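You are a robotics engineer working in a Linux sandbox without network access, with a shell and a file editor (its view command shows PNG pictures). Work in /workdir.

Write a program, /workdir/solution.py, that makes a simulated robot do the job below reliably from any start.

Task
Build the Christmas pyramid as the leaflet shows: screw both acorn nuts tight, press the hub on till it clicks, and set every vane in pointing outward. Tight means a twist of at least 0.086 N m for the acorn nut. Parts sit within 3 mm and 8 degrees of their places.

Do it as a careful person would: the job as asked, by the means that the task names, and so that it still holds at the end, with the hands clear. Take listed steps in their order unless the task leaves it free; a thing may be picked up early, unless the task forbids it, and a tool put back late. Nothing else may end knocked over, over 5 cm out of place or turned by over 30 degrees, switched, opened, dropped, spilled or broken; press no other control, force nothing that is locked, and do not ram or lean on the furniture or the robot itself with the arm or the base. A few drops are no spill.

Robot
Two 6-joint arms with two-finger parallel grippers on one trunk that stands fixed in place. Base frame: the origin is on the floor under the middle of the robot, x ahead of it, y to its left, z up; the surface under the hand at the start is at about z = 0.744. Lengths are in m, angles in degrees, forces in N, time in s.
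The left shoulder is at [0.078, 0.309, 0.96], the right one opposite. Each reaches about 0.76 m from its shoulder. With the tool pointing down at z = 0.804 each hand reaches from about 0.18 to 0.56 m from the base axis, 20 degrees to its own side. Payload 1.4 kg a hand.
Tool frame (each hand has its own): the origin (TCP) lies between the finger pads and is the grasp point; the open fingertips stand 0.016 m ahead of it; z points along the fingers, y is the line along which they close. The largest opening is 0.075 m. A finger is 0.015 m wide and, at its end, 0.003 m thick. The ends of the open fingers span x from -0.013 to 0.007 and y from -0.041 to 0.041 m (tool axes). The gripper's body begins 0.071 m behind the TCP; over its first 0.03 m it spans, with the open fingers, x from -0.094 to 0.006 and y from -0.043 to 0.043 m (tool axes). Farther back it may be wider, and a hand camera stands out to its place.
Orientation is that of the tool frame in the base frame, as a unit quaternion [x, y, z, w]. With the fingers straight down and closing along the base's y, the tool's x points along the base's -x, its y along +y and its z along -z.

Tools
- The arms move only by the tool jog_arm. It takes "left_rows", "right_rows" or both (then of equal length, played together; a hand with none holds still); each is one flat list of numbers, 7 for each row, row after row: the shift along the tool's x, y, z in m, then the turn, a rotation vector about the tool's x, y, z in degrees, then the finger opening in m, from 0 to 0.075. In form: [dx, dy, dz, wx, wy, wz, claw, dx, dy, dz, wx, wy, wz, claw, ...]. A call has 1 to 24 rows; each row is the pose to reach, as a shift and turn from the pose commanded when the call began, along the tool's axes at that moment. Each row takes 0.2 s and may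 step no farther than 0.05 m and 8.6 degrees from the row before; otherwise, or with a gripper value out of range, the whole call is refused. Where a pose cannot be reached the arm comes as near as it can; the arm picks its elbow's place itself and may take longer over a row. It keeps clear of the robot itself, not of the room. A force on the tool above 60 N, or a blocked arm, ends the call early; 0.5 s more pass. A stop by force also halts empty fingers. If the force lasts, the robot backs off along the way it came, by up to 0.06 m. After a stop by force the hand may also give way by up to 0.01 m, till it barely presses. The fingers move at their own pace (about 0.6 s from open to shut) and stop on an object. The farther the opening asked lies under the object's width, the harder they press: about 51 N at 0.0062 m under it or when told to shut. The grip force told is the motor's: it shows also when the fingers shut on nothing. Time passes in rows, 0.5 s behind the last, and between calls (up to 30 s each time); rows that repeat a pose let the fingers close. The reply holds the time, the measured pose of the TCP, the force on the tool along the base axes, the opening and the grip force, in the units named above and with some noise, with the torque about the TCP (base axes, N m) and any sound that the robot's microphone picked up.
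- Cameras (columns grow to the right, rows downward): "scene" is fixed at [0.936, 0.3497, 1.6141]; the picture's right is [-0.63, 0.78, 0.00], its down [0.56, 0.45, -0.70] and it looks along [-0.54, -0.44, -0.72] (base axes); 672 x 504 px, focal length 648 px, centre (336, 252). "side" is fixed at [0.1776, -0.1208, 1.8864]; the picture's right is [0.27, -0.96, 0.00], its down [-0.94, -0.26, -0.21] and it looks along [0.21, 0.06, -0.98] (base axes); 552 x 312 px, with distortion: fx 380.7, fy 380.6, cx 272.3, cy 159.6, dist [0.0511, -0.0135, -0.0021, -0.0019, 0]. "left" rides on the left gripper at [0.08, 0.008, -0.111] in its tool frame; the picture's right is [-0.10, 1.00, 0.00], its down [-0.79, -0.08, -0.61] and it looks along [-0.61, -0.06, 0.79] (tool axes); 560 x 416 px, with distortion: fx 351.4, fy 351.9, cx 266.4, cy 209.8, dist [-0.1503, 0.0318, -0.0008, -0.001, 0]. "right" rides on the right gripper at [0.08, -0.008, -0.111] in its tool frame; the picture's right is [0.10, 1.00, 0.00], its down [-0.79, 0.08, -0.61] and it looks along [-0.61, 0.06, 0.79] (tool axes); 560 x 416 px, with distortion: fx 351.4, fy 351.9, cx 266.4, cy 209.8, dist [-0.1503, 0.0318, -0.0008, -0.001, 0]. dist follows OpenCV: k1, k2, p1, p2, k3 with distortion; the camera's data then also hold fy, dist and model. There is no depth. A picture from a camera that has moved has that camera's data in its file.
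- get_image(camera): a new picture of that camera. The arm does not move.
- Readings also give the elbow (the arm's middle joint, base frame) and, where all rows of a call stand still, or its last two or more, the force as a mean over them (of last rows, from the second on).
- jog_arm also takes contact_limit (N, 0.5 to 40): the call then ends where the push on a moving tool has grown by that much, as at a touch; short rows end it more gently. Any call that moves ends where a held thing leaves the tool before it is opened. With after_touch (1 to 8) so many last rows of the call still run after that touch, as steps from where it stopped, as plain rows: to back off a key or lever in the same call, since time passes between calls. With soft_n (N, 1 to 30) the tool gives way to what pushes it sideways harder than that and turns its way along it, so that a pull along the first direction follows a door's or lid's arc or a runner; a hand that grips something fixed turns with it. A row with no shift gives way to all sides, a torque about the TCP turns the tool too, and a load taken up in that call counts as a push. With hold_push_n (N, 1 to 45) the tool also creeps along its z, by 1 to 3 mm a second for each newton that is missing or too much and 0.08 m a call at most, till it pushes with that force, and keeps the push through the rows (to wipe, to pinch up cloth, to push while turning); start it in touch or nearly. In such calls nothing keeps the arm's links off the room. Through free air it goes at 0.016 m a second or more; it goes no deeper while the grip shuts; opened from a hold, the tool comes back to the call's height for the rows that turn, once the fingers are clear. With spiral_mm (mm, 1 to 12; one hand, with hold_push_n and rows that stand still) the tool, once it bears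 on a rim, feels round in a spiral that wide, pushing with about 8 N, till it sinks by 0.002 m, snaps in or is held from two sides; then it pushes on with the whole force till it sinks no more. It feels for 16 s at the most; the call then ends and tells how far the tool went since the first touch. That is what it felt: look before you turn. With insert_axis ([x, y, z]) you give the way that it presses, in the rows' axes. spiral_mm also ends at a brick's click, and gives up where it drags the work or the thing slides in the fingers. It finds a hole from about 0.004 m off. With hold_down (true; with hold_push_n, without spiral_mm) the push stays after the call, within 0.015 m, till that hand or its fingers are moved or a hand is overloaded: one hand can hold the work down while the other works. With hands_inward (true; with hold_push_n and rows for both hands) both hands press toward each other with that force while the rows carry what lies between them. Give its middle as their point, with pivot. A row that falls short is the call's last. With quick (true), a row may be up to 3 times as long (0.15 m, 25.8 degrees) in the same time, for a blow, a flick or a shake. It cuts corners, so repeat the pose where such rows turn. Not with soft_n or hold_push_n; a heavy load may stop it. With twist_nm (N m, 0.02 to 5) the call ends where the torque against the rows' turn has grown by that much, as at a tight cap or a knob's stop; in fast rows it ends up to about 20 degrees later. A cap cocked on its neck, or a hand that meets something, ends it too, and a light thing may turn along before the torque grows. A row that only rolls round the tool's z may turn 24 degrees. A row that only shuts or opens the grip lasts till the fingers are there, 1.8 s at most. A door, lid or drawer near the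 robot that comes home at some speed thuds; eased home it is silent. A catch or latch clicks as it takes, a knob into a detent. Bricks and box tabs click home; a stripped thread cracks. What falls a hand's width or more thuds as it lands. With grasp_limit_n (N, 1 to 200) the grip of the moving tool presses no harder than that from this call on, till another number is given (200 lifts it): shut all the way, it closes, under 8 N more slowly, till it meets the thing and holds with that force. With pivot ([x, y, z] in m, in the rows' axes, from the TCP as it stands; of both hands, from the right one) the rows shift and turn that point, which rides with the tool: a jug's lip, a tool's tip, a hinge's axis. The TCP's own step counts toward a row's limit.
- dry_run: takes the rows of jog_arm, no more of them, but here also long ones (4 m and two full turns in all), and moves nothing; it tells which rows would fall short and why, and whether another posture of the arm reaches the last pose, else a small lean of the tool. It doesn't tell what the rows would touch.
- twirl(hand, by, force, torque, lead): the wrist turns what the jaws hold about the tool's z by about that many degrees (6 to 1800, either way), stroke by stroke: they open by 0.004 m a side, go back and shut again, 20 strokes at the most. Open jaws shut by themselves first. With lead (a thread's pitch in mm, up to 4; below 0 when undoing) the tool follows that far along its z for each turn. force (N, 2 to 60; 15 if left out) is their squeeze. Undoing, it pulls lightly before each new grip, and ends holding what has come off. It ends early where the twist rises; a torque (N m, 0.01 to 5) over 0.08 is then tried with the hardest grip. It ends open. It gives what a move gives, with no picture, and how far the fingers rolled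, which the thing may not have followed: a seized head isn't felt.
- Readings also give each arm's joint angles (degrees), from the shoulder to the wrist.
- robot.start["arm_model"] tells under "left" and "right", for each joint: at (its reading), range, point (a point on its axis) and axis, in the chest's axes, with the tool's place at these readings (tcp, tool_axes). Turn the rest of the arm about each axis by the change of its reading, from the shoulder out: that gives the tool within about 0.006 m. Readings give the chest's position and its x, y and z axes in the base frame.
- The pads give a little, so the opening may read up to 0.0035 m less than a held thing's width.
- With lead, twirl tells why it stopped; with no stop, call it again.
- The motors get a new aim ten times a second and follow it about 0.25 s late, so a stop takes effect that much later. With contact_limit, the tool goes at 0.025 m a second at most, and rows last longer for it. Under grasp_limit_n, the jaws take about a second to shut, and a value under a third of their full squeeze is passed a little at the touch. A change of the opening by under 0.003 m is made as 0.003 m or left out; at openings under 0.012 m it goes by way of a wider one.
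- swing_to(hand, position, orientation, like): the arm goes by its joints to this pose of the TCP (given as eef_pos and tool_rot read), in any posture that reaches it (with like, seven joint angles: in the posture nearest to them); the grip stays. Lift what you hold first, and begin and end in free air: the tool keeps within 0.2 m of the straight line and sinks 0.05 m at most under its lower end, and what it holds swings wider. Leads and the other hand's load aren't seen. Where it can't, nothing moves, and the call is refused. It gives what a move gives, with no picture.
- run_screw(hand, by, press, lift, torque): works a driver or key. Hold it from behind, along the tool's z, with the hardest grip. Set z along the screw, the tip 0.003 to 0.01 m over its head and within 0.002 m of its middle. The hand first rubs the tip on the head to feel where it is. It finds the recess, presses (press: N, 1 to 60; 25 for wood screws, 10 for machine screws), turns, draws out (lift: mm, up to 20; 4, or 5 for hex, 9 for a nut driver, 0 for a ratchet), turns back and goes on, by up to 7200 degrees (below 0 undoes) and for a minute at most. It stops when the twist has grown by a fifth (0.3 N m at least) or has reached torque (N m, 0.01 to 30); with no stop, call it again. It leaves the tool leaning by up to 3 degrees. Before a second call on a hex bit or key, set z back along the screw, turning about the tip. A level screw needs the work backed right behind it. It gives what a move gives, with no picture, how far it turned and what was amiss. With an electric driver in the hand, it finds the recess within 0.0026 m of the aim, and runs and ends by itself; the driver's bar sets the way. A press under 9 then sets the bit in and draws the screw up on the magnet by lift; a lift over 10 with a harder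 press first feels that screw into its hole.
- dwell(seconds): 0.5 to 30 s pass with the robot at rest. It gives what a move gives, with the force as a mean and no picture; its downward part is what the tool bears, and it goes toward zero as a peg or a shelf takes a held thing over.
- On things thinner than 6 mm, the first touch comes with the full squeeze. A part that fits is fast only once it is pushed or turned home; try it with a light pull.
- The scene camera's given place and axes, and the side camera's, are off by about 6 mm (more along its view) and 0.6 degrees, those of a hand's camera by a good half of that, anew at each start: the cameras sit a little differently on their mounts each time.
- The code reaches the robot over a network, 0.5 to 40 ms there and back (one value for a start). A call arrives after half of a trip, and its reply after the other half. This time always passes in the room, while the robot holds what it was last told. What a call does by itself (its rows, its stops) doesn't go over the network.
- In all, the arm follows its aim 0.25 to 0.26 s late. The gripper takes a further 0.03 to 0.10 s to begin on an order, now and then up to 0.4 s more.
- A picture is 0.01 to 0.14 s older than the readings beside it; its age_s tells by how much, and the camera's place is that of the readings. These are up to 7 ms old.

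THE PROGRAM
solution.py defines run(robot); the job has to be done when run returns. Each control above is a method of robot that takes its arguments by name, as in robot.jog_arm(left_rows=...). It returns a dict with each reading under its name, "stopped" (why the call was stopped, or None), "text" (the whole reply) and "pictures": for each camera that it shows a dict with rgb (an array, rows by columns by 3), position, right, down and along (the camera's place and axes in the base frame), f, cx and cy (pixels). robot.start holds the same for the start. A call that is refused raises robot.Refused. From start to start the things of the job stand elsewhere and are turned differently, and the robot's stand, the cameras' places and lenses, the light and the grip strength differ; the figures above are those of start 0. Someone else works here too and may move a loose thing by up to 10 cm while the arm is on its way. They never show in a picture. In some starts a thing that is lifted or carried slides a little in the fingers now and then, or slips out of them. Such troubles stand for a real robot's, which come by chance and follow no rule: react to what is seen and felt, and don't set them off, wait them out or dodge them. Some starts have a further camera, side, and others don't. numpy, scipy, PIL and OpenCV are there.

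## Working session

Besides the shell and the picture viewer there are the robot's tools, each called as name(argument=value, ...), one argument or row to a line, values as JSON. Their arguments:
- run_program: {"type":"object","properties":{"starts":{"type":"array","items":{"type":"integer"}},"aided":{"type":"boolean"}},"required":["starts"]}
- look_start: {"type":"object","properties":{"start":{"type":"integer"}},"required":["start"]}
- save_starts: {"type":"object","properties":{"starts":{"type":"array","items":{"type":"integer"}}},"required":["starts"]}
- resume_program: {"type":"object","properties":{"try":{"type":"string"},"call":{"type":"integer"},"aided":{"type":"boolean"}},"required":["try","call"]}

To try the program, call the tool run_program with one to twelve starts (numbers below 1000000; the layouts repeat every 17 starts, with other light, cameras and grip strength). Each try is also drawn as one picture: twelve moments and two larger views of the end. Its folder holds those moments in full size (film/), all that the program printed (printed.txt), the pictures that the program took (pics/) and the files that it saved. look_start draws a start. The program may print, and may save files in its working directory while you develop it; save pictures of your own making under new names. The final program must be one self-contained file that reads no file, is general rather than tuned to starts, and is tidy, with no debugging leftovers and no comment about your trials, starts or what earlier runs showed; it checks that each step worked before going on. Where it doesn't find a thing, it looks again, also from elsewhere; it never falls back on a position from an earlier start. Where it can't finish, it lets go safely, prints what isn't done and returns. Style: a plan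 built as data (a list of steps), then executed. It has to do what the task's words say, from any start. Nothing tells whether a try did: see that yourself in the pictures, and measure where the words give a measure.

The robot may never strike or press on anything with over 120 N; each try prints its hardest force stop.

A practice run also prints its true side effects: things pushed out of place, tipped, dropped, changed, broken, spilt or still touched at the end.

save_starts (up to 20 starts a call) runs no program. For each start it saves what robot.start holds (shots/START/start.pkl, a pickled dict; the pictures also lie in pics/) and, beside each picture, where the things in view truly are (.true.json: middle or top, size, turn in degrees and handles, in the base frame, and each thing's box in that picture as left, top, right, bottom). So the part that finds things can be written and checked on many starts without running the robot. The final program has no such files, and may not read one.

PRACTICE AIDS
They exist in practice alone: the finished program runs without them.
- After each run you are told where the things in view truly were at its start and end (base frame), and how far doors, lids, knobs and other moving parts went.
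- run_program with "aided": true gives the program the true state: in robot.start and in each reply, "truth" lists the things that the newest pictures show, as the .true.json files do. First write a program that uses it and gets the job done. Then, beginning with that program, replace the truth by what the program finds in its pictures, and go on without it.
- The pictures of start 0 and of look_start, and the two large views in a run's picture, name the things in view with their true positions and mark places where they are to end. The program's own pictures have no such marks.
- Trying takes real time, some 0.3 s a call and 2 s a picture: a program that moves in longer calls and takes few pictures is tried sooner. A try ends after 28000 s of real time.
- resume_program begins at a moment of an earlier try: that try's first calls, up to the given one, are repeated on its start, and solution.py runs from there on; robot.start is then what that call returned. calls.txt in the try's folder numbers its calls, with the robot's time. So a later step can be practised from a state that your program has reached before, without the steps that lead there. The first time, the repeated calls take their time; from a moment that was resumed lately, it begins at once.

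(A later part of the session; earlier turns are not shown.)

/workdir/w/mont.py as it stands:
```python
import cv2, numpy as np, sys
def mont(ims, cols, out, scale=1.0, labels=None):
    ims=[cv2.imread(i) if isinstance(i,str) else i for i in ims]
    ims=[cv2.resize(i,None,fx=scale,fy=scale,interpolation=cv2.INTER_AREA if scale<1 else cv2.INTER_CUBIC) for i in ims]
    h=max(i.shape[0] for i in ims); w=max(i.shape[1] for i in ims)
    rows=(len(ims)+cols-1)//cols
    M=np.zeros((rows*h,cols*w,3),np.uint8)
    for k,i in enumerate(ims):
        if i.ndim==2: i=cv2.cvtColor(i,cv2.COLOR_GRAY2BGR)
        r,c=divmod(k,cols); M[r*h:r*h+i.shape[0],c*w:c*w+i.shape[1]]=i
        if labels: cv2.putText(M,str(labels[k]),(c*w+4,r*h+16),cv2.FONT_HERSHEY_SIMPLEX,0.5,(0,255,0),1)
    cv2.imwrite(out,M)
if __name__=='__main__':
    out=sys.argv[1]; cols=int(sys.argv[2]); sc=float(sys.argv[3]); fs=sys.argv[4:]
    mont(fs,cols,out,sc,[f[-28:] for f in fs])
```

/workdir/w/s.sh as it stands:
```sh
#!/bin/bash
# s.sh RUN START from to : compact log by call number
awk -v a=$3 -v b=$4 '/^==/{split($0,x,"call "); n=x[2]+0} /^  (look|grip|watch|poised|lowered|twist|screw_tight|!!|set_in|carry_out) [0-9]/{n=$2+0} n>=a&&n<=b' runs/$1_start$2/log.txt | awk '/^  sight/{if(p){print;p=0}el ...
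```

```bash
cd /workdir; cat src/65_bench.py src/55_kinds.py; sed -n 1,89p src/50_parts.py
```

```text
# ---------------------------------------------------------------------------
# The bench: what stands where, kept up to date from the hands' cameras.
# ---------------------------------------------------------------------------

class Bench:
    def __init__(self, robot):
        self.robot = robot
        self.hands = [Hand(robot, side) for side in HANDS]
        self.kit = Node(np.eye(4))
        self.tray = Node(np.eye(4), parent=self.kit, shape=tray_shape(), name="tray")
        self.base = Node(np.eye(4), parent=self.kit, shape=base_shape(), name="base")
        leaflet = Convex([(x, y, z) for y in (-230, 230) for x, z in ((215, -12), (330, 290), (400, -12))])
        self.leaflet = Node(np.eye(4), parent=self.kit, shape=Shape([leaflet]), name="leaflet")
        table = box((-235, 600), (-900, 700), (-100, -BOARD_THICKNESS))
        self.table = Node(np.eye(4), parent=self.kit, shape=Shape([table]), name="table")
        trunk = Shape([box((-130, 168), (-442, 442), (790, 862)), Turned([(45, 860), (35, 1700)], (-40, 0))])
        self.trunk = Node(np.eye(4), shape=trunk, name="trunk")
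        packed = [("beam", [BEAM_REST]), *HOLDERS.items()]
        self.parts = [Part(name, at(*place), self.kit) for name, places in packed for place in places]

    @property
    def things(self):
        return [self.tray, self.base, self.leaflet, self.trunk] + self.parts

    def other(self, hand):
        return self.hands[hand is self.hands[0]]

    def loose(self, name):
        return [part for part in self.parts if part.name == name and part.seat is None]

    def built(self, name):
        return [self.base] if name == "base" else [part for part in self.parts if part.name == name and part.seat]

    def missing(self, name):
        return KINDS[name].count - sum(part.name == name for part in self.parts)

    def floor(self, points):
        """The height of the table, the board or the base under points."""
        x, y, _ = np.moveaxis(apply(inverse(self.kit.pose), points), -1, 0) / MM
        on_board = (x > BOARD_X[0]) & (x < BOARD_X[1]) & (y > BOARD_Y[0]) & (y < BOARD_Y[1])
        on_base = norm((points - self.base.position)[..., :2]) < BASE_RADIUS * MM
        return self.kit.position[2] + np.where(on_base, PLATE_TOP, np.where(on_board, 0, -BOARD_THICKNESS)) * MM

    def downhill(self, point, radius):
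        """The way down a step of the floor that lies within radius of the point, if there is one."""
        ways = spin(np.arange(36) * np.pi / 18)[:, :3, 0]
        slope = self.floor(point + radius * ways) @ ways
        return -unit(slope) if norm(slope) > MM else None

    def landed(self, shape, where):
        """The pose, raised or lowered till the shape touches the floor."""
        corners = apply(where, np.vstack([shape.corners * [share, share, 1] for share in (1, 0.6, 0.2)]))
        return shift(np.max(self.floor(corners) - corners[:, 2]) * Z) @ where

    def robot_nodes(self, looking=None):
        """What of the robot may stand in a camera's way."""
        return [node for hand in self.hands for node in hand.nodes(hand.joints)
                if hand is not looking or node.shape is not BOOM_SHAPE]

    def jolt(self):
        """The base stands loose on the board, and any touch may have shifted it."""
        self.base.cov = spread((2.5, 2.5, 0), (0, 0, 1.5))

    def look(self, hand):
        """Takes a picture with a hand, and finds in it where the hand and the base are."""
        view = View(self.robot.get_image(camera=hand.side)["pictures"][hand.side], None)
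        hand.forget()
        if hand.finger_looks < 3 and hand.held is None:
            self.find_fingers(hand, view)
        view.camera, view.blockers = hand.camera, self.robot_nodes(hand)
        located = self.locate(hand, view)
        self.trunk.local = shift(np.mean([each.state[each.FOOT][:3] for each in self.hands], axis=0))
        view.camera, view.blockers = Node(hand.camera.pose), self.robot_nodes(hand)
        for part in self.parts if located else ():
            if part.sure and not part.seat and norm(part.middle - view.camera.position) < 0.35:
                part.sure = self.still_there(part, [view], 0.42)
        return view

    def looks(self, hands):
        """A view from each of these hands, all in keeping with the base as the last one finds it."""
        views = []
        for hand in hands:
            views.append(self.look(hand))
            views[-1].camera.fix_to(self.base)
        return views

    def locate(self, hand, view):
        """Fits a hand's camera and the base to what stands fast on the board. Tells whether that worked."""
        marks = [self.tray, self.base] + [p for p in self.parts if p.sure and p.parent in (self.kit, self.base)]
        slope, before, known, fits = hand.camera_slope(), hand.camera.pose, self.base.cov, []
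        hand.camera.cov = slope @ hand.cov @ slope.T
        unsure = np.sqrt(np.trace(hand.camera.cov[3:, 3:])) * view.focal[0] > 8
        for slide in (0.3, 10):
            self.base.cov = known + spread((slide, slide, 0), (0, 0, slide / 2))
            fit = Fit([view], marks, [hand.camera, self.base], self.things)
            if unsure or slide > 1:
                fit.search(400, 16)
            fit.search(60, 5).refine()
            support, count = fit.support(self.base)
            fits.append((fit.evidence / (1 + 0.1 * len(fits)) - 5 * len(fits), fit, fit.state))
            fit.undo()
            if support > 0.55 or count < 60:
                break
        _, fit, state = max(fits, key=lambda entry: entry[0])
        self.base.cov, view.quality = known, fit.quality
        if fit.quality < 0.42 or fit.count < 25:
            return False
        fit.place(state)
        hand.learn(slope, difference(hand.camera.pose, before), fit.covariance(hand.camera))
        self.base.cov = fit.covariance(self.base)
        return True

    @staticmethod
    def find_fingers(hand, view):
        """The fingers in the picture tell how the camera sits on the hand."""
        view.camera = Node(hand.eye, hand.cov[hand.MOUNT, hand.MOUNT])
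        fingers = [Node(shift(side * hand.width / 2 * Y), shape=FINGER_SHAPES[side]) for side in (-1, 1)]
        fit = Fit([view], fingers, [view.camera], fingers).search(60, 8).refine()
        if fit.quality > 0.55:
            hand.learn(np.eye(30)[hand.MOUNT], difference(view.camera.pose, hand.eye), fit.covariance(view.camera))
            hand.finger_looks += 1

    def measure(self, part, views, cov, tries=40):
        """Fits a part that may have moved by cov (in its parent's axes)."""
        part.cov = cov
        return Fit(views, [part], [part], self.things).search(tries, 6).refine()

    def still_there(self, part, views, least):
        """Whether the views leave a part where it is thought to be, as they do if they show little of it."""
        before, cov = part.local, part.cov
        fit = self.measure(part, views, spread(2, 2), tries=16)
        hidden = fit.count < max(20, 0.2 * sum(outline.whole for outline in fit.outlines))
        there = hidden or (fit.quality > least and (part.seat is None or part.sits_in(part.seat)))
        part.local, part.cov = before, cov
        return there

    def follow(self, part, views):
        """Fits a built part anew, with what stands in it. The carousel and the hub may have spun to any turn."""
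        if part not in self.parts:
            return
        riders = [other for other in self.parts if other.parent is part and other.name not in ROTOR]
        span = 0 if part.name not in ROTOR else 360 if riders else 360 / part.kind.folds
        home, part.cov, found = inverse(part.parent.pose) @ part.home(part.seat), spread(*part.kind.play), []
        for angle in sorted(wrapped(np.radians(np.arange(0, max(span, 1), 15)), max(span, 1) * DEG), key=abs):
            part.local = home @ spin(angle)
            fit = Fit(views, [part] + riders, [part], self.things).search(12, 6).refine()
            found.append((fit.evidence - min(abs(angle) / DEG / 5, 12), part.local if fit.evidence > 3 else home))
            supports = [support for support, count in map(fit.support, riders) if count > 20]
            if supports and min(supports) > 0.58:
                break
        _, part.local = max(found, key=lambda entry: entry[0])


# A grip: where the pads lie on the part, how wide the part is there, how wide the jaws open for it and
# the way back to be clear of the part (mm), and what it costs beside the part's other grips.
Grip = namedtuple("Grip", "point width opening back cost")
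# The patch that a part is spotted by: its paint if it has a striking one, its middle and its radius (mm).
Patch = namedtuple("Patch", "paint point radius")


@dataclass(eq=False)
class Kind:
    shape: Shape
    count: int
    patch: Patch
    grips: list
    depth: float                           # how far it goes into or over its seat (mm)
    weight: float                          # N
    rests: list                            # tilts about x and y in which it can lie besides standing
    settle: float = 0                      # a tilt from which it rights itself when let go
    squeeze: float = 30                    # N
    push: float = 4                        # N, to seat it
    folds: int = 0                         # how many turns about its axis look alike (0: all)
    turns: int = 0                         # in how many turns it fits its seat (0: all)
    yaws: tuple = tuple(range(0, 360, 15))  # the turns about its axis in which it can be gripped
    skews: tuple = ()                      # tilts about x and y that the closing pads may give it
    twist: float = 0                       # degrees that it is turned on its seat before it is let go
    play: tuple = (0.3, 0.3)               # mm and degrees that it can move once it is built in
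    askew: float = 6.5                     # degrees that it may seem to be off, and yet be in its seat


KINDS = {
    "carousel": Kind(carousel_shape(), 1, Patch(None, (0, 0, 9), 44),
                     [Grip((0, 0, 44), 13, 36, 50, 0), Grip((0, 0, 135), 4.8, 30, 45, 1)],
                     depth=PIN_TOP - WASHER_TOP, weight=0.5, rests=[(0, 106)], settle=20, folds=2,
                     play=((0.6, 0.6, 0.3), (0.6, 0.6, 7))),
    "hub": Kind(hub_shape(), 1, Patch(None, (0, 0, 12), 26), [Grip((0, 0, 10), 54, 72, 30, 0)],
                depth=HUB_BORE, weight=0.2, rests=[(0, 90), (0, 180)], settle=25, push=8, folds=6,
                play=((1.5, 1.5, 0.8), (0.7, 0.7, 7))),
    "tea light": Kind(light_shape(), 4, Patch(None, (0, 0, 13), 18),
                      [Grip((0, 0, 14.5), 37.8, 56, 30, 0), Grip((0, 0, 16), 37.8, 48, 30, 0.5)],
                      depth=CUP_DEPTH, weight=0.14, rests=[(0, 90)], settle=25, squeeze=12, askew=4.5),
    "spruce": Kind(spruce_shape(), 1, Patch("green", (0, 0, 21), 12),
                   [Grip((0, 0, 21), 23.5, 42, 48, 0), Grip((0, 0, 21), 23.5, 32, 48, 1)],
                   depth=RECESS_DEPTH, weight=0.06, rests=[(0, 101)], settle=16, squeeze=25, push=3),
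    "nut": Kind(nut_shape(), 2, Patch("red", (0, 0, 10), 11),
                [Grip((0, 0, 11), 23.4, opening, 32, cost) for opening, cost in ((38, 0), (31, 1), (27, 2))],
                depth=2.6, weight=0.05, rests=[(0, 126), (0, 90), (0, 180)], settle=40, squeeze=20, push=2.5,
                twist=90, play=((1.5, 1.5, 0.5), 0.2), askew=40),
    "angel": Kind(angel_shape(), 1, Patch(None, (0, 0, 21), 12),
                  [Grip((0, 0, 17), 24.5, 42, 52, 0), Grip((0, 0, 17), 24.5, 33, 52, 1)],
                  depth=RECESS_DEPTH, weight=0.06, rests=[(0, 99)], settle=17, squeeze=25, push=3),
    "pillar": Kind(pillar_shape(), 2, Patch(None, (0, 0, 62), 50), [Grip((0, 0, 112), 20.5, 42, 50, 0)],
                   depth=TENON, weight=0.25, rests=[(0, 90)], folds=4, turns=4, play=(0.5, (0.8, 0.8, 0))),
    "beam": Kind(beam_shape(), 1, Patch(None, (0, 0, 8), 60),
                 [Grip((0, y, 8), 24.5, 42, 60, abs(y) / 25) for y in (0, -22, 22, -44, 44)],
                 depth=WASHER_TOP + SPINDLE_TOP - BEAM_SEAT, weight=0.25, rests=[(0, 90)], folds=2, turns=1,
                 yaws=(90, 270), skews=((0, -9), (0, 9)), play=((2, 2, 0.3), (0.2, 0.2, 1))),
    "vane": Kind(vane_shape(), 6, Patch(None, (70, 0, 20), 22),
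                 [Grip((9, 0, 21), 6.9, 22, 35, 0), Grip((16, 0, 21), 6.9, 22, 35, 0.3)],
                 depth=PEG, weight=0.04, rests=[(-45, 0), (125, 0), (160, 0)], push=3,
                 folds=1, turns=1, yaws=(0, 180)),
}
ROTOR = ("carousel", "hub")
HOLDERS = {"vane": RACK_PEGS, "pillar": STAND_HOLES}


class Part(Node):
    """A piece of the kit. Once it is built in, it has a seat and rides on the piece that holds it."""

    def __init__(self, name, where, parent=None):
        self.kind = KINDS[name]
        super().__init__(where, spread((1, 1, 0.3), 0.3), parent, self.kind.shape, name)
        self.seat, self.sure, self.fast = None, parent is not None, False
        low, high = self.shape.corners.min(axis=0), self.shape.corners.max(axis=0)
        axes = [np.linspace(a, b, 2 * int((b - a) / (14 * MM)) + 3) for a, b in zip(low, high)]
        dots = np.stack(np.meshgrid(*axes), axis=-1).reshape(-1, 3)
        self.dots = dots[self.shape.distance(dots, 4 * MM) < 2.5 * MM]

    @property
    def tilt(self):
        return angle_between(self.axis, Z)

    def home(self, seat):
        """The nearest pose in which the part fits a seat."""
        yaw, turns = heading((inverse(seat.pose) @ self.pose)[:3, 0]), self.kind.turns
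        return seat.pose @ spin(yaw - wrapped(yaw, 2 * np.pi / turns) if turns else yaw)

    def sits_in(self, seat, proud=3.5):
        """Whether the part is at a seat, and stands out of it by less than so many millimetres."""
        miss = difference(self.pose, self.home(seat))
        return norm(miss[:2]) < 6 * MM and -8 < miss[2] / MM < proud and norm(miss[3:]) < self.kind.askew * DEG

    def build_in(self, seat):
        self.local, self.parent = inverse(seat.parent.pose) @ self.home(seat), seat.parent
        self.seat, self.sure = seat, True

    def come_loose(self):
        self.fix_to(None)
        self.seat, self.sure = None, False


# ---------------------------------------------------------------------------
# The kit, in millimetres. Each part's origin is the middle of its lowest face
# as it stands in the pyramid. The kit's own origin is under the base's pin,
# with x toward the leaflet.
# ---------------------------------------------------------------------------

TABLE_HEIGHT = 0.744
BOARD_X, BOARD_Y, BOARD_THICKNESS = (-179.6, 138.4), (-399.1, 399.1), 12
BASE_RADIUS, PLATE_TOP, BASE_TOP, WASHER_TOP, PIN_TOP = 108.9, 16.6, 18, 21, 41
CUPS = [(x * 65.4, y * 51.1) for x in (1, -1) for y in (-1, 1)]
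CUP_DEPTH = 6
PILLAR_SPAN, TENON, SHOULDER, STUD_TOP = 74, 12, 124, 142
DISC_TOP, RECESS_SPAN, RECESS_DEPTH, SPINDLE_TOP = 9.2, 31, 6, 157
BEAM_SEAT, BEAM_TOP = BASE_TOP - TENON + SHOULDER, 10
NUT_SEAT, THREAD_LENGTH, THREAD_PITCH = SHOULDER + BEAM_TOP, 5.6, 1.0
HUB_TOP, HUB_BORE, SOCKET_SPAN, PEG = 15.5, 9.8, 18, 12
CLICK_TRAVEL = 1.5
RACK_PEGS = [(x, y, 10.1) for x in (-145, 5) for y in (-180, -260, -340)]
STAND_HOLES = [(89, 300, 2), (89, 360, 2)]
BEAM_REST = (-159, 0, 8)
BATTEN_ENDS = [(x, y, 8) for x in (-176, -142) for y in (-40, 40)]


def base_shape():
    pin = Turned([(8.8, BASE_TOP), (8.8, WASHER_TOP, 1), (2.3, WASHER_TOP), (2.3, PIN_TOP)])
    plate = Turned([(111, 0), (111.3, 9.1), (109.4, 14.3), (108.1, PLATE_TOP)])
    rims = [Rim((x, y, PLATE_TOP), 19.55) for x, y in CUPS] + [Rim((0, side * PILLAR_SPAN, PLATE_TOP), 5.3, 0) for side in (-1, 1)]
    return Shape([pin, plate], rims)


def tray_shape():
    bars = [box((x + a, x + b), (-354.5, -165.5), (0, 21.4)) for x in (-145, 5) for a, b in ((-14.1, 14.5), (38.8, 46.6))]
    battens = [box((-176, -142), (y - 4, y + 4), (0, 7.5)) for y in (-40, 40)]
    return Shape([box(BOARD_X, BOARD_Y, (-BOARD_THICKNESS, 0)), box((73.8, 105.2), (284.3, 375.7), (0, 13.6))] + bars,
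                 hidden=battens)


def carousel_shape():
    disc = Turned([(46.1, 0), (46.1, DISC_TOP, 1)])
    column = Turned([(8, DISC_TOP), (6.45, 12.5), (6.45, 54), (7.3, 56.5), (4.5, 60), (2.4, 60), (2.4, SPINDLE_TOP)])
    return Shape([disc, column], [Rim((side * RECESS_SPAN, 0, DISC_TOP), 9.3) for side in (-1, 1)])


def spruce_shape():
    tiers = [(13.3, 9, 1), (7, 20.3), (11.35, 20.3, 1), (5.8, 31.5), (9, 31.5, 1), (0.3, 48.8)]
    return Shape([Turned([(8.95, 0), (8.95, 9)]), Turned(tiers)])


def angel_shape():
    head = [(6.9 * np.cos(a * DEG), 41.3 + 6.9 * np.sin(a * DEG)) for a in (-60, -25, 10, 40, 70, 90)]
    return Shape([Turned([(8.95, 0), (8.95, 9.2)]), Turned([(12.6, 9.2, 1), (5.8, 34.4)]),
                  Turned(head)])


def light_shape():
    return Shape([Turned([(18.9, 0), (18.9, 15.9, 1)])])


def pillar_shape():
    turned = [(10.5, TENON), (10.5, 16), (7.8, 20), (9.8, 24, 1), (9.8, 27.5, 1), (7.8, 32), (8.9, 52), (8.1, 104.3),
              (9.9, 108.3, 1), (9.9, 112, 1), (7.8, 116), (10.5, 120), (10.5, SHOULDER, 1)]
    return Shape([box((-5, 5), (-5, 5), (0, TENON)), Turned(turned),
                  Turned([(2.7, SHOULDER), (2.7, STUD_TOP - 1), (1.7, STUD_TOP)])])


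def beam_shape():
    ends = [(12.25 * np.sin(a), side * (PILLAR_SPAN + 12.25 * np.cos(a)), z)
            for a in np.linspace(-np.pi / 2, np.pi / 2, 7) for side in (-1, 1) for z in (0, BEAM_TOP)]
    holes = [Rim((0, y, BEAM_TOP), radius) for y, radius in ((-PILLAR_SPAN, 3.7), (0, 3.2), (PILLAR_SPAN, 3.7))]
    return Shape([Convex(ends)], holes)


def nut_shape():
    body = Turned([(11.25, 0, 1), (11.7, 10.3), (9.85, 14.2), (5.4, 18), (2.5, 19.6), (0, 20)])
    return Shape([body], [Rim((0, 0, 0), 3.3, up=-1)])


def hub_shape():
    sockets = [Rim((SOCKET_SPAN * np.cos(a), SOCKET_SPAN * np.sin(a), 15.1), 3.3, a) for a in np.arange(6) * np.pi / 3]
    return Shape([Turned([(27, 0), (27, 15.1, 1)])], sockets)


def vane_shape():
    outline = [(34.5, 7.15), (84.05, 20.95), (94.05, 14), (97, 0.5)]
    blade = np.array([(x, side * y, z) for x, y in outline for side in (-1, 1) for z in (-0.7, 0.7)])
    return Shape([box((-3, 3), (-3, 3), (0, PEG)), box((-3.7, 47.8), (-3.45, 3.45), (PEG, 24.4)),
                  Convex(blade @ rot(27.3 * DEG * X).T + [0, 0, 20.5], crease=100)])
```

```bash
cd /workdir; cat src/60_hand.py; cat w/harness.py
```

```text
# ---------------------------------------------------------------------------
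# A hand: its shape, where it truly is, and how to move it through friction.
# ---------------------------------------------------------------------------

OPEN = 0.075
DOWN = np.diag([-1.0, 1, -1])
PAD = np.array([-1, 0, 9]) * MM
# Sections through a finger: z, x of its front and back edges, y of its inner and outer faces.
FINGER = np.array([(14, 6.6, -4.6, -0.7, 2.4), (-12.2, 7.2, -29.2, 0.25, 6.6), (-50, 7.5, -66, 2.45, 22)])


def finger_shape(side):
    sections = FINGER * [1, 1, 1, side, side]
    solids = [Convex([(x, y, s[0]) for s in sections[k:k + 2] for x in s[1:3] for y in s[3:]]) for k in (0, 1)]
    carriage = box((-94, 7.5), (side * 2, side * 23), (-68, -50))
    lines = [Line(sections[:, [1, 4, 0]]), Line(np.vstack([sections[0, [1, 3, 0]], sections[:2, [2, 3, 0]]]))]
    return Shape([], lines, solids + [carriage])


def finger_balls():
    """Balls (x, y, z, radius) that fill the finger on the side of positive y."""
    balls = []
    for z in (14, 10.5, 6, 1, -5, -11, -18, -26, -36, -48, -58):
        front, back, inner, outer = (np.interp(-z, -FINGER[:, 0], FINGER[:, k]) for k in range(1, 5))
        inner, back = max(inner, 0), back - 2 if z > -40 else -94
        radius = (outer - inner) / 2 + 0.6
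        count = int(np.ceil((front - back - 2 * radius) / (1.2 * radius + 1.5))) + 1
        balls += [(x, inner + radius, z, radius) for x in np.linspace(back + radius, front - radius, count)]
    return np.array(balls) * MM


FINGER_SHAPES = {side: finger_shape(side) for side in (-1, 1)}
FINGER_BALLS = finger_balls()
PALM_SHAPE = Shape([box((-94, 6), (-46, 46), (-86, -53)), Turned([(31, -200), (31, -86)], (-44, 0))])
BOOM_SHAPE = Shape([box((-20, 75), (-13, 13), (-132, -112)), box((72, 103), (-21, 21), (-136, -104))])
PALM_BALLS = np.array([(x, y, -69, 20) for x in (-80, -56, -32, -8) for y in (-29, -10, 10, 29)]
                      + [(-44, 0, z, 35) for z in (-105, -135)] + [(x, 0, -122, 16) for x in (-5, 12, 29, 46, 63)]
                      + [(87, 0, -120, 28)]) * MM
# Radii of the foot, the upper arm, the elbow, the forearm, the wrist and its motor.
LINK_RADII = (50, 45, 44, 38, 46, 42)


def gripper_balls(width):
    finger = FINGER_BALLS + [0, width / 2, 0, 0]
    return np.vstack([PALM_BALLS, finger, finger * [1, -1, 1, 1]])


class Trouble(Exception):
    """A step did not work out."""


class Hand:
    """One arm with its gripper and camera.

    The readings miss the truth by degrees, so a Kalman filter learns from every picture: the joints'
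    offsets and sag, the place of the foot, the camera's seat, and a local rest that fades with travel.
    """

    OFFSET, SAG, FOOT, MOUNT, REST = (slice(k, k + 6) for k in range(0, 30, 6))
    PLAY = np.array([0.19, 0.04, 0.01, 0.03, 0.06, 0.04]) * DEG
    LOADED_PLAY = np.array([0, 0, 0, 0.1, 0.08, 0.1]) * DEG
    LEVERS = np.array([0.45, 0.4, 0.35, 0.22, 0.2, 0.13])
    STIFFNESS = np.array([80, 80, 80, 10, 10, 10])
    REST_COV = spread(0.9, 0.2)
    UNSURE_PLAY = np.array([0.06, 0.03, 0.02, 0.05, 0.06, 0.12]) * DEG

    def __init__(self, robot, side):
        start = robot.start
        self.robot, self.side, self.arm = robot, side, Arm(start, side)
        self.state = np.zeros(30)
        self.state[self.SAG] = np.array([0, 1.3, 0.3, 5.5, 6.5, 0]) * DEG
        self.cov = block_diag(np.diag(np.array([0, 0.6, 0.5, 3, 1.5, 2.5]) * DEG) ** 2,
                              np.diag(np.array([0, 1, 1, 2.5, 4, 0]) * DEG) ** 2,
                              spread(15, (0.7, 0.8, 1.2)), spread(3.2, 0.35), self.REST_COV)
        self.joints, self.slack, self.clicked = self.arm.read(start), np.zeros(6), False
        self.drag = np.c_[np.zeros(6), [0.22, 0.25, 0.3, 0.28, 0.32, 0.28]] * DEG
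        self.drag_cov = np.tile(np.diag([0.12, 0.15]) ** 2 * DEG ** 2, (6, 1, 1))
        self.command, self.adrift, self.seen_at = self.arm.forward(self.joints), True, self.joints
        self.mount = inverse(self.command) @ camera_pose(start["pictures"][side])
        self.opening, self.held, self.finger_looks = OPEN, None, 0
        self.camera = Node(np.eye(4))
        self.tool = Node(np.eye(4), parent=self.camera)
        lengths = norm(np.diff(self.arm.skeleton(self.joints), axis=0)) / MM
        self.links = [Shape([Turned([(0.6 * r, -r), (r, -0.4 * r), (r, length + 0.4 * r), (0.6 * r, length + r)])])
                      for r, length in zip(LINK_RADII, lengths)]
        self.note(start)
        self.berth = pose(DOWN, self.arm.foot * [1, 1.35, 1] + [0.21, 0, 0.08])
        self.parked_nodes = self.nodes(self.solve(self.berth)[0])

    # What the hand knows of itself.

    def note(self, reply):
        joints = self.arm.read(reply)
        self.pass_through(joints)
        self.reply, self.width = reply, reply[self.side + "_gripper_width"]
        self.clicked |= re.search("heard.*(snap|click)", reply.get("text", "")) is not None
        self.force, self.torque = (np.array(reply[self.side + key]) for key in ("_ft_force", "_wrist_torque"))
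        self.update_nodes()

    def update_nodes(self):
        self.pose = self.tool_at(self.joints)
        self.camera.local, self.tool.local = self.pose @ self.eye, inverse(self.eye)

    def pass_through(self, joints):
        self.slack = np.clip(self.slack - (joints - self.joints), -self.PLAY, self.PLAY)
        self.joints = joints

    def overhang(self, joints):
        """The lever of the hand's weight about each joint."""
        frames = self.arm.frames(joints)
        weight = apply(frames[5] @ self.arm.tool, [-0.04, 0, -0.11])
        levers = [weight - apply(frame, point) for frame, point in zip(frames, self.arm.points)]
        axes = [frame[..., :3, :3] @ axis for frame, axis in zip(frames, self.arm.axes)]
        return np.stack([r[..., 0] * a[..., 1] - r[..., 1] * a[..., 0] for r, a in zip(levers, axes)], axis=-1)

    def true_joints(self, joints):
        overhang = self.overhang(joints)
        sag = self.state[self.SAG] * overhang + self.LOADED_PLAY * np.tanh(overhang / 0.003)
        return joints + self.slack + self.state[self.OFFSET] + sag

    @property
    def stand(self):
        return nudged(shift(self.arm.foot), self.state[self.FOOT]) @ shift(-self.arm.foot)

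    def tool_at(self, joints):
        return nudged(self.stand @ self.arm.forward(self.true_joints(joints)), self.state[self.REST])

    @property
    def eye(self):
        """The camera's pose in the tool frame."""
        return nudged(self.mount, self.state[self.MOUNT])

    def solve(self, tools, rounds=3):
        """Joint readings that truly put the tool at these poses, and the room left to the limits."""
        joints, room = self.arm.solve(inverse(self.stand) @ tools)
        for _ in range(rounds):
            joints, room = self.arm.solve(self.arm.forward(joints) @ inverse(self.tool_at(joints)) @ tools)
        return joints, room

    def nodes(self, joints):
        """The hand as solids: two fingers, palm, camera boom, then the links."""
        tool = self.tool_at(joints)
        nodes = [Node(tool @ shift(side * self.width / 2 * Y), shape=FINGER_SHAPES[side]) for side in (-1, 1)]
        nodes += [Node(tool, shape=PALM_SHAPE), Node(tool, shape=BOOM_SHAPE)]
        points = apply(self.stand, self.arm.skeleton(self.true_joints(joints)))
        nodes += [Node(pose(tilt_onto(Z, b - a), a), shape=link) for a, b, link in zip(points, points[1:], self.links)]
        for node in nodes:
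            node.margin = 1.5 * MM
        return nodes

    def balls(self, joints, width):
        """Balls that fill palm, fingers and arm in a stack of postures: centres, radii and gaps to its own links."""
        local = gripper_balls(width)
        points = apply(self.stand, self.arm.skeleton(self.true_joints(joints)))
        centres, radii = [apply(self.tool_at(joints), local[:, :3])], [local[:, 3]]
        for link, count in ((1, 8), (3, 8), (4, 3), (5, 3)):
            share = np.linspace(0, 1, count)[:, None]
            centres.append(points[:, link, None] * (1 - share) + points[:, link + 1, None] * share)
            radii.append(np.full(count, LINK_RADII[link] * MM))
        links = np.concatenate([points[:, :1] - 0.04 * Z, points[:, :1], centres[1], centres[2][:, :-2]], axis=1)
        own = norm(centres[0][:, :len(PALM_BALLS), None] - links[:, None]).min(axis=2) - PALM_BALLS[:, 3] - 0.045
        return np.concatenate(centres, axis=1), np.concatenate(radii), own

    def camera_slope(self):
        """How the camera's pose changes with the filter's state."""
        tool = self.pose
        eye = (tool @ self.eye)[:3, 3]
        carried = lever(eye - tool[:3, 3])
        by_joint = carried @ self.arm.jacobian(self.true_joints(self.joints))
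        return np.hstack([by_joint, by_joint * self.overhang(self.joints), lever(eye - self.arm.foot),
                          block_diag(tool[:3, :3], tool[:3, :3]), carried])

    def forget(self):
        """Lets what was learnt of the last posture fade with the way gone since."""
        way = self.joints - self.seen_at
        keep = np.ones(30)
        keep[self.REST] = np.exp(-norm(way) / 0.6 - 0.01)
        self.state, self.cov, self.seen_at = self.state * keep, self.cov * np.outer(keep, keep), self.joints
        play = self.arm.jacobian(self.joints) * self.UNSURE_PLAY * min(norm(way) / DEG, 1)
        self.cov[self.REST, self.REST] += (1 - keep[-1] ** 2) * self.REST_COV + play @ play.T
        self.update_nodes()

    def learn(self, slope, twist, cov):
        """Takes over what a fit made of slope @ state: its change and its new covariance."""
        before = slope @ self.cov @ slope.T
        gain = np.linalg.solve(before, slope @ self.cov).T
        self.state = self.state + gain @ twist
        self.cov = self.cov - gain @ (before - cov) @ gain.T
        self.cov = (self.cov + self.cov.T) / 2
        self.update_nodes()

    # Moving.

    def friction(self, joints):
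        """How far each joint trails its command."""
        return self.drag[:, 1] + np.abs(self.overhang(joints)) * [0, 0.8, 0.2, 0.5, 0, 0] * DEG

    def learn_drag(self, lead, miss):
        """A Kalman filter for each joint's standing error and friction, from where a free move ended."""
        slopes = np.c_[np.ones(6), lead]
        self.drag_cov += np.diag([0.025, 0.012]) ** 2 * DEG ** 2
        along = np.einsum("jab,jb->ja", self.drag_cov, slopes) * (np.abs(lead) > 0.9)[:, None]
        gains = along / (np.sum(along * slopes, axis=1) + (0.22 * DEG) ** 2)[:, None]
        self.drag += gains * np.clip(miss, -0.8 * DEG, 0.8 * DEG)[:, None]
        self.drag_cov -= gains[:, :, None] * along[:, None]

    def send(self, commands, **options):
        """Plays joint commands as rows. Tells whether they ran to their end."""
        tools = [self.command]
        for tool in self.arm.forward(np.array(commands)):
            step = difference(tool, tools[-1])
            count = int(max(norm(step[:3]) / 0.048, norm(step[3:]) / (8.4 * DEG))) + 1
            tools += list(nudged(tools[-1], np.linspace(0, step, count + 1)[1:]))
        for first in range(1, len(tools), 24):
            steps = inverse(self.command) @ tools[first:first + 24]
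            shifts, turns = np.round(steps[:, :3, 3], 4), np.round(rotvec(steps[:, :3, :3]) / DEG, 2)
            rows = np.c_[shifts, turns, np.full(len(steps), self.opening)]
            reply = self.robot.jog_arm(**{self.side + "_rows": rows.ravel().tolist()}, **options)
            self.command = self.command @ pose(rot(turns[-1] * DEG), shifts[-1])
            done = not reply["stopped"] and "out of reach" not in reply["text"]
            if not done:
                self.command, self.adrift = self.arm.forward(self.arm.read(reply)), True
                break
        self.note(reply)
        if self.held is not None and ("left the tool" in reply["text"] or self.width < 1.5 * MM):
            part, self.held = self.held, None
            part.fix_to(None)
            raise Trouble(f"the {part.name} slipped out of the fingers")
        return done

    def anchor(self):
        """Rows count from the last command, which a stop leaves unknown. A swing on the spot sets it anew."""
        if self.adrift:
            tool = self.arm.forward(self.joints)
            position, turn = np.round(tool[:3, 3], 4), np.round(Rotation.from_matrix(tool[:3, :3]).as_quat(), 4)
            try:
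                self.note(self.robot.swing_to(hand=self.side, position=position.tolist(), orientation=turn.tolist()))
            except self.robot.Refused:
                return
            self.command, self.adrift = pose(Rotation.from_quat(turn).as_matrix(), position), False

    def strain(self, joints, force, torque=(0, 0, 0)):
        """How far the joints' commands must lead for the pads to exert a force and a torque."""
        torque = torque + np.cross(self.tool_at(joints)[:3, :3] @ PAD, force)
        return self.arm.jacobian(self.true_joints(joints)).T @ np.r_[force, torque] / self.STIFFNESS

    def resting(self, joints):
        """The command that just holds a posture."""
        return joints + self.drag[:, 0] + (0 if self.held is None else self.strain(joints, self.held.kind.weight * Z))

    def follow(self, path, free=False, **options):
        """Runs through postures, a row each, with every joint led by as much as it trails."""
        lead, commands = np.zeros(6), []
        for joints in path:
            lead = np.clip(lead + (joints - self.joints) / (0.1 * DEG), -1, 1)
            commands.append(self.resting(joints) + lead * self.friction(joints))
            self.pass_through(joints)
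        done = self.send(commands, **options)
        if done and free:
            miss = path[-1] - self.joints
            self.adrift |= np.abs(miss).max() > 2 * DEG
            if not self.adrift:
                self.learn_drag(lead, miss)
        return done

    def press(self, force, torque=(0, 0, 0), rows=3):
        """Leans on what the hand touches."""
        strain = self.strain(self.joints, force, torque)
        return self.send([self.resting(self.joints) + strain * min((k + 1) / rows, 1) for k in range(rows + 2)])

    def line(self, start, goal, step):
        """Postures along the straight way between two tool poses, and the room they leave to the limits."""
        way = difference(goal, start)
        count = int(max(norm(way[:3]), norm(way[3:]) * 0.12) / step) + 1
        return self.solve(nudged(start, np.linspace(0, way, count + 1)[1:]))

    def glide(self, *goals, step=4 * MM, **options):
        """Moves along straight lines, as far as the arm reaches."""
        paths, rooms = zip(*(self.line(a, b, step) for a, b in zip((self.pose,) + goals, goals)))
        path = np.vstack(paths)[np.minimum.accumulate(np.concatenate(rooms)) > DEG]
        return len(path) > 0 and self.follow(path, **options)

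    def jaws(self, opening, squeeze=None):
        self.opening = float(np.clip(opening, 0, OPEN))
        return self.send([self.resting(self.joints)] * (3 if squeeze is None else 7), **({"grasp_limit_n": squeeze} if squeeze else {}))
"""dev harness: builds sol.py from src, wraps the robot, checkpoints"""
import glob,sys,os,pickle,time,json,types,traceback
sys.path.insert(0,'/workdir/w')
sol=types.ModuleType('sol'); sys.modules['sol']=sol
for _f in sorted(glob.glob('/workdir/src/*.py')): exec(compile(open(_f).read(),_f,'exec'),sol.__dict__)
from sol import *
from truth import truth
from mont import mont
np.set_printoptions(suppress=True,precision=2,linewidth=200)
_s=open('/workdir/w/dev.py').read(); exec(_s[_s.index('def draw'):])
def kitpose(T):
    g=lambda n:np.array([t['centre'] for t in T if n in t['name']])
    v=g('vane');p=g('pillar');b=g('beam'); u=p.mean(0)-v.mean(0); a=np.arctan2(u[1],u[0])-np.arctan2(0.59,0.112)
    R=rot(a*Z); return pose(R,np.vstack([v,p,b]).mean(0)-R@np.array([(-23.9*6+88*2-160)/9+1,(-260*6+660)/9,(25.7*6+73*2+13)/9])*MM)
REAL=[None]
class Rob:
    def __init__(s,r): REAL[0]=r; s.n=0
    def __getstate__(s): return dict(n=s.n)
    def __setstate__(s,d): s.__dict__.update(d)
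    def __getattr__(s,k):
        a=getattr(REAL[0],k)
        if k in('start','Refused'): return a
        def f(**kw):
            s.n+=1; r=a(**kw)
            odd=[l for l in r.get('text','').split('\n') if l and not l.startswith(('left_','right_','chest','t:','left joints allow','right joints allow'))]
            if odd and k!='get_image': print('  !!',s.n,k,odd)
            return r
        return f
def _vs(v): d=dict(v.__dict__); return dict(picture=dict(rgb=v.rgb.astype(np.uint8),f=v.focal[0],fy=v.focal[1],cx=v.centre[0]+.5,cy=v.centre[1]+.5,dist=v.lens),camera=v.camera,blockers=v.blockers,quality=d.get('quality',0))
def _vl(v,d): View.__init__(v,d['picture'],d['camera'],d['blockers']); v.quality=d['quality']
View.__getstate__=_vs; View.__setstate__=_vl
def ck(obj,n): pickle.dump(obj,open(f'ck_{n}.pkl','wb')); print('CHECKPOINT',n)
def hook_look():
    L=Bench.look
    def look(s,hand,*a,**k):
        b=hand.pose; b0=s.base.pose; v=L(s,hand,*a,**k); print('  look',s.robot.n,hand.side,'q %.2f'%v.quality,tw(difference(hand.pose,b)),'base',tw(difference(s.base.pose,b0))[[0,1,5]]); v.n=s.robot.n; return v
    Bench.look=look
    M=Bench.measure
    def measure(s,part,views,*a,**k):
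        b=part.local; f=M(s,part,views,*a,**k); print('  measure',part.name,'q %.2f'%f.quality,f.count,tw(difference(part.local,b))); snap(s,views[-1]); return f
    Bench.measure=measure
def snap(b,v,tag=''):
    n=getattr(v,'n',0); th=[b.tray,b.base]+b.parts
    cv2.imwrite(f'o{n:04d}{tag}.jpg',draw(v,th,s=1.5,gamma=.8),[1,90])
    pickle.dump((v,[(t.name,t.pose) for t in th]),open(f'v{n:04d}{tag}.pkl','wb'))
def seed(b,T,extra=()):
    K=b.kit.local=kitpose(T); c=spread(1,1)
    add=lambda n,w:b.parts.append(Part(n,w,c))
    add('beam',K@shift(np.array(BATTENS)*MM))
    for p in RACK_PEGS: add('vane',K@shift(np.array(p)*MM))
    for p in STAND_HOLES: add('pillar',K@shift(np.array(p)*MM))
    for t in T:
        for n in('tea light','angel','spruce','carousel'):
            if n in t['name']: add(n,pose(rot(Z*(t['yaw']+90)*DEG),[*t['centre'][:2],K[2,3]-.012*(t['foot_top_z'][0]<K[2,3]-.006)]))
    for n,p,y in extra: add(n,K@shift(np.array(p)*MM)@spin(y*DEG))
def st(h,tag=''): print(tag,'w %.1f'%(h.width/MM),'g',h.reply[h.side+'_grip_force'],'F',h.force,'T',h.torque)
class _Any:
    def __new__(c,*a): return object.__new__(c)
class _U(pickle.Unpickler):
    def find_class(s,m,n): return _Any if n in('Kind','Grip','Hold') else super().find_class(m,n)
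def restore(robot,f):
    REAL[0]=robot; o=_U(open('/workdir/runs/'+f,'rb')).load(); b=o[0] if isinstance(o,tuple) else o.bench
    for p in b.parts: q=Part(p.name,p.local); p.kind,p.shape,p.dots=q.kind,q.shape,q.dots; [setattr(p,k,v) for k,v in q.__dict__.items() if not hasattr(p,k)]
    b.base.shape=base_shape(); b.tray.shape=tray_shape()
    for h in b.hands:
        h.clicked=getattr(h,'clicked',False); h.update_nodes(); h.berth=pose(DOWN, h.arm.foot * [1, 1.35, 1] + [0.21, 0, 0.08]); h.parked_nodes=h.nodes(h.solve(h.berth)[0])
    return o
def hook_follow():
    F=Hand.follow
    def follow(s,path,free=False,**k):
        q0,b0=s.joints,s.drag.copy(); r=F(s,path,free,**k)
        if free and r:
            with open('moves.pkl','ab') as f: pickle.dump(dict(side=s.side,q0=q0,aim=path[-1],q=s.joints,bias=b0,lead=s.lead,n=len(path),over=s.overhang(s.joints),held=s.held and s.held.name,J=s.arm.jacobian(s.joints),last=path[-1]-path[max(len(path)-3,0)]),f)
        return r
    Hand.follow=follow

def mkjob(b):
    J=Job.__new__(Job); J.bench=b; J.planner=Planner(b); J.finder=Finder(b,J.planner); J.handler=Handler(b,J.planner); J.plan=make_plan(); J.results={}; return J
```

```bash
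cd /workdir; X="look" w/s.sh 034 36 760 1010
```

```text
 follow hub [0.5 -0.5 0.2 -0.4 0.4 -0.2] [0.5 -0.5 147.4]
 !! 763 jog_arm ['heard: snap']
 follow hub [0.5 0.7 -0.6 -0.1 -0.1 -0.1] [1. 0.2 146.8]
== set in vane attempt 0 call 767 t 1652
 choose take vane L pose 0 grip 1 yaw 0 lean 21 cost 2.8
 pick vane q 0.85 166 [0.2 0 0 -0.2 0.1 -0.2]
 grip 772 [-1.1 0 -0.1 0.1 -0.2 -0.3] w 6.0
 watch 775 2 angle 86 dist 266
 sight vane q 0.72 218 [-0.2 0.3 0.7 -1.1 -0.2 0.3] 0.73/141 0.70/77
 follow hub [0.3 -0.2 0.9 0.3 -0.2 0.3] [1.3 0 146.2]
 poised 781 [-0.3 -0.6 0.4 0 0 0]
 lowered 784 True [0.3 -0.7 -0.4 -0.2 -0.2 0] w 6.0
 sight vane q 0.72 170 [0 -0.2 0.3 0.4 -0.4 -0.9] 0.70/121 0.70/49
 follow hub [-0.8 -0.7 0.1 0.2 -0.1 -0.2] [0.5 -0.7 146.3]
 sits [0.3 -0.5 0.5 -1. -0.7 0.7]
 follow hub [0.7 0.8 -0.3 0.8 0 -0.1] [1.2 0.1 145.9]
 still_there vane q 0.80 321 [0 -0.1 2.2 2.2 1.3 0.1] 0.75/149 0.80/172
== set in vane attempt 0 call 790 t 1693
 choose take vane L pose 2 grip 1 yaw 0 lean 42 cost 3.7
 pick vane q 0.73 180 [-0.4 -0.2 -0.1 -0.1 -0.1 0.1]
 grip 796 [-0.7 0.9 2.9 0.6 -0.2 -0.2] w 6.0
 watch 800 2 angle 56 dist 322
 sight vane q 0.81 195 [-3. 0 0 0 0.3 0.2] 0.73/122 0.83/73
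 follow hub [1.5 -0.4 0.4 0.1 -0.5 -0.4] [2.7 -0.3 146.3]
 poised 809 [0.3 -0.9 0.1 -0.1 -0.1 -0.1]
 lowered 812 True [0.8 -0.7 0.6 -0.1 -0.3 0] w 6.0
 sight vane q 0.77 129 [-0.8 -0.2 1.3 0.8 0.6 0.3] 0.72/86 0.73/43
 follow hub [-1.5 -1.5 0.4 -1.4 0.1 59.9] [1.2 -1.8 146.7]
 SITS NOT [15.1 -9.6 0.8 -0.2 0.6 -60.6]
 sight vane q 0.80 180 [-0.1 0.1 0.5 -0.6 -0.2 -0.3] 0.65/114 0.76/66
 follow hub [0.8 1.4 -0.3 0.7 -0.2 -60.2] [2.1 -0.3 146.3]
 poised 819 [-0.3 -0.2 0.9 0 0.1 -0.1]
 lowered 822 True [2.3 -0.8 1. -0.1 -0.5 0] w 6.0
 sight vane q 0.77 124 [-1. 0 1.5 0 0.2 0.4] 0.73/86 0.62/38
 follow hub [-0.5 -1.8 0.7 -0.6 0.3 60.1] [1.5 -2.1 147.]
 SITS NOT [15.5 -9.3 0.4 0.5 0 -60.4]
 sight vane q 0.81 185 [-0.1 -0.1 0.5 -0.2 -0.3 -0.3] 0.71/118 0.75/67
 follow hub [-0.3 0.9 -0.7 0.8 -0.2 -60.2] [1.2 -1.2 146.4]
 poised 829 [0.1 0.3 1.3 0 -0.1 0.1]
 lowered 832 True [2.5 -0.2 0.5 -0.1 -0.8 0.1] w 6.0
 sight vane q 0.76 124 [-0.2 0 0.3 0 0.2 0.3] 0.74/86 0.61/38
 follow hub [0.7 -1.3 0.1 -0.3 0.1 -3.1] [2. -2.6 146.5]
 sits [0 0.7 0.6 -0.1 -0.7 2.8]
 follow hub [-1.7 3. -0.2 0.3 0.3 3.1] [0.3 0.4 146.3]
 still_there vane q 0.74 285 [0.5 0.1 1.7 -0.5 2.5 -0.2] 0.68/107 0.68/178
== set in vane attempt 0 call 838 t 1777
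 choose take vane R pose 2 grip 1 yaw 0 lean 42 cost 5.1
 pick vane q 0.70 185 [0.4 -0.2 0.1 0 0.1 0]
 grip 846 [0.9 -0.1 1.3 0.1 -0.1 0.2] w 6.0
 watch 851 2 angle 91 dist 333
 sight vane q 0.69 238 [1.6 -0.5 -0.3 1.5 1.4 -1.4] 0.62/121 0.68/117
 follow hub [-2.9 3.2 1.7 1.7 0.7 -1.3] [-2.6 3.6 148.]
 poised 856 [-0.2 -0.4 -3. -0.3 0.2 0.1]
 lowered 859 False [1.4 0.4 11.4 0.5 -0.3 0] w 6.0
 sight vane q 0.70 230 [-2.3 0.4 4.5 0.3 -1.1 0.4] 0.62/118 0.67/112
 follow hub [-1.1 -1.2 -0.5 0.4 0.3 0.4] [-3.8 2.4 147.4]
 poised 864 [-0.3 0.3 3.7 0.1 -0.1 0.1]
 lowered 867 True [1.2 0.1 0.4 0.2 -0.8 0.3] w 6.0
 sight vane q 0.75 180 [-2.6 -0.2 1.5 1.4 0.7 -0.5] 0.77/99 0.70/81
 follow hub [3. -3.2 -1.6 -0.7 -3.1 59.9] [-0.8 -0.8 145.8]
 SITS NOT [16.5 8.6 2.4 -2.4 0.1 -60]
 sight vane q 0.72 223 [-0.5 0.2 3.8 -0.5 -1.3 0.3] 0.66/122 0.64/101
 follow hub [-2.9 3.6 2.3 0.7 2.9 -61.1] [-3.7 2.9 148.1]
 poised 874 [-0.3 -0.3 -3.4 -0.4 0.3 0]
 lowered 877 False [2. -0.1 12.9 0.5 -0.4 -0.1] w 6.0
 sight vane q 0.71 235 [0 0.2 0.4 -0.4 -0.2 0.3] 0.64/124 0.65/111
 follow hub [-1.3 -0.4 0 -0.2 0.1 0] [-4.9 2.5 148.]
 poised 882 [0.1 -0.3 -1.8 -0.2 0.1 0]
 lowered 885 False [0.2 1.5 13.1 0.5 -0.3 0.2] w 6.0
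 sight vane q 0.70 234 [-0.3 -0.1 0.2 0 0.2 -0.3] 0.59/124 0.65/110
 follow hub [5.3 -0.9 0.5 -0.4 -0.3 -0.4] [0.4 1.6 148.5]
 poised 890 [0.1 -0.3 -1.7 -0.2 0.1 0.1]
 lowered 893 True [1.9 0.5 -2.6 0 -0.5 0.1] w 6.0
 sight vane q 0.74 177 [2.3 -0.5 -3.9 0.5 0.1 -0.8] 0.64/96 0.74/81
 follow hub [-0.1 -0.5 0.2 1.6 0.3 0.8] [0.3 1.1 148.7]
 sits [1.1 4.9 -0.9 -0.1 -2.5 -0.1]
 follow hub [-0.7 -0.7 -1.3 -0.9 0.3 -1.] [-0.4 0.3 147.4]
 still_there vane q 0.75 305 [0.2 1. 0.5 -3. -0.9 0] 0.75/117 0.70/188
== set in vane attempt 0 call 900 t 1915
 choose take vane L pose 0 grip 0 yaw 0 lean -164 cost inf
 choose turn_rotor hub L pose 0 grip 0 yaw 0 lean 42 cost 1.0
 follow hub [0.3 0.8 -0.5 -3. -1.5 -0.4] [-0.2 1.2 147.]
 grip 907 [0.3 -0.5 0.5 0 -0.2 -0.2] w 53.5
 follow hub [-1.9 0.7 0.7 1.2 2.3 2.2] [-2. 1.9 147.6]
 choose take vane R pose 2 grip 1 yaw 0 lean 35 cost 4.0
 pick vane q 0.75 173 [0.5 0 0 0.1 0.3 -0.1]
 grip 918 [-1.1 0 0.9 -0.1 0.3 0.1] w 6.0
 watch 922 2 angle 93 dist 337
 sight vane q 0.59 214 [-5.3 0.2 5.4 2.7 2.3 1.8] 0.71/114 0.37/100
 follow hub [3. -2. -1.6 -0.8 0.6 -1.] [1. -0.1 146.]
 poised 927 [-0.3 -0.2 -1.3 -0.1 0.3 -0.1]
 lowered 930 False [2.9 1.9 14.2 1. -1.1 0] w 6.0
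 sight vane q 0.67 181 [-4.5 0.1 2.9 2.1 1.3 2.] 0.75/115 0.43/66
 follow hub [-2.1 1.2 0.3 -0.1 -0.9 -0.8] [-1.1 1. 146.4]
 poised 935 [0.1 -0.2 -0.9 -0.1 0.1 0.1]
 lowered 938 False [3.6 2.2 13.7 0.7 -0.9 0.1] w 6.0
 sight vane q 0.71 204 [-1.5 -0.1 2.4 -0.2 -1.2 -1.2] 0.69/120 0.65/84
 follow hub [1.1 -1. 0.3 0.9 0.6 -0.4] [0 0.1 146.7]
 poised 943 [0.6 -0.1 1.8 0.2 0.1 0]
 lowered 947 True [2.4 1.3 0 0.1 -0.1 0.1] w 6.0
 sight vane q 0.72 163 [1.3 -0.6 -2. -0.7 -0.6 -1.9] 0.74/107 0.55/56
 follow hub [0.8 -1.2 2.1 3. 0.6 61.5] [0.8 -1.2 148.8]
 SITS NOT [18.7 -1. -1.8 -2.3 -0.2 -59.1]
 sight vane q 0.62 193 [-0.6 -0.1 1.2 1.4 0.7 -0.2] 0.70/116 0.48/77
 follow hub [-0.8 1.2 -3.1 -0.5 -3.6 0] [0 0 145.7]
set in vane: the vane cannot be set down as it is held
 put_down [6. -340 10] [0 0 1.]
 watch 958 2 angle 70 dist 341
 sight vane q 0.75 199 [-1. 0.9 1. -2.2 -1.6 1.3] 0.60/117 0.70/82
 poised 964 [0.5 0 0.7 0 -0.1 -0.1]
 lowered 967 True [1.3 0 -1.5 0 -0.2 -0.1] w 6.0
 sight vane q 0.69 138 [2.6 0.3 3.6 -2.3 -1.4 -0.5] 0.77/91 0.50/47
 sits [1.4 0.4 -5.7 1.6 -1.6 1.7]
== set in vane attempt 1 call 971 t 2087
 choose take vane L pose 0 grip 0 yaw 0 lean -164 cost inf
 choose turn_rotor hub L pose 0 grip 0 yaw 0 lean 42 cost 1.0
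 follow hub [-1.6 -0.4 1.1 2.3 1.7 -71.4] [-1.6 -0.4 146.8]
 grip 979 [-3.1 4.3 -2.6 0.8 1.2 0.6] w 55.7
 follow hub [0.5 1.6 0.9 -0.5 -0.8 -61.4] [-1.1 1.1 147.7]
 choose take vane R pose 2 grip 1 yaw 0 lean 35 cost 3.4
 pick vane q 0.76 176 [-0.6 0.2 0.2 0.1 0.1 -0.5]
 grip 990 [-0.4 0.1 0.5 -0.1 0 0.1] w 6.0
 watch 994 2 angle 87 dist 338
 sight vane q 0.71 203 [0.6 0 1.6 0.5 0.3 0.4] 0.75/120 0.69/83
 follow hub [1.7 0.2 -0.5 1.2 0.6 0.6] [0.6 1.4 147.2]
 poised 999 [0.1 0.2 2.2 0 0.1 0]
 lowered 1002 True [0.9 1.5 -2.1 0.4 -0.2 0.1] w 6.0
 sight vane q 0.73 159 [1.2 -0.6 -2.1 1.3 0.1 -0.7] 0.74/102 0.65/57
 follow hub [-0.3 -1. -0.5 -0.4 0.9 -0.1] [0.3 0.4 146.6]
 sits [0.8 -0.3 0 -1.2 -1.7 0.1]
 follow hub [0 0.4 0.6 -0.2 -1.3 -0.4] [0.2 0.8 147.3]
 still_there vane q 0.74 301 [0.3 -0.1 0.3 1. -3.4 -0.6] 0.82/118 0.67/183
== set in vane attempt 0 call 1008 t 2176
 choose take vane L pose 0 grip 0 yaw 0 lean -164 cost inf
 choose take vane R pose 0 grip 0 yaw 0 lean 0 cost 0.7
 choose stopover vane R pose 0 grip 0 yaw 0 lean 0 cost 5.7
```

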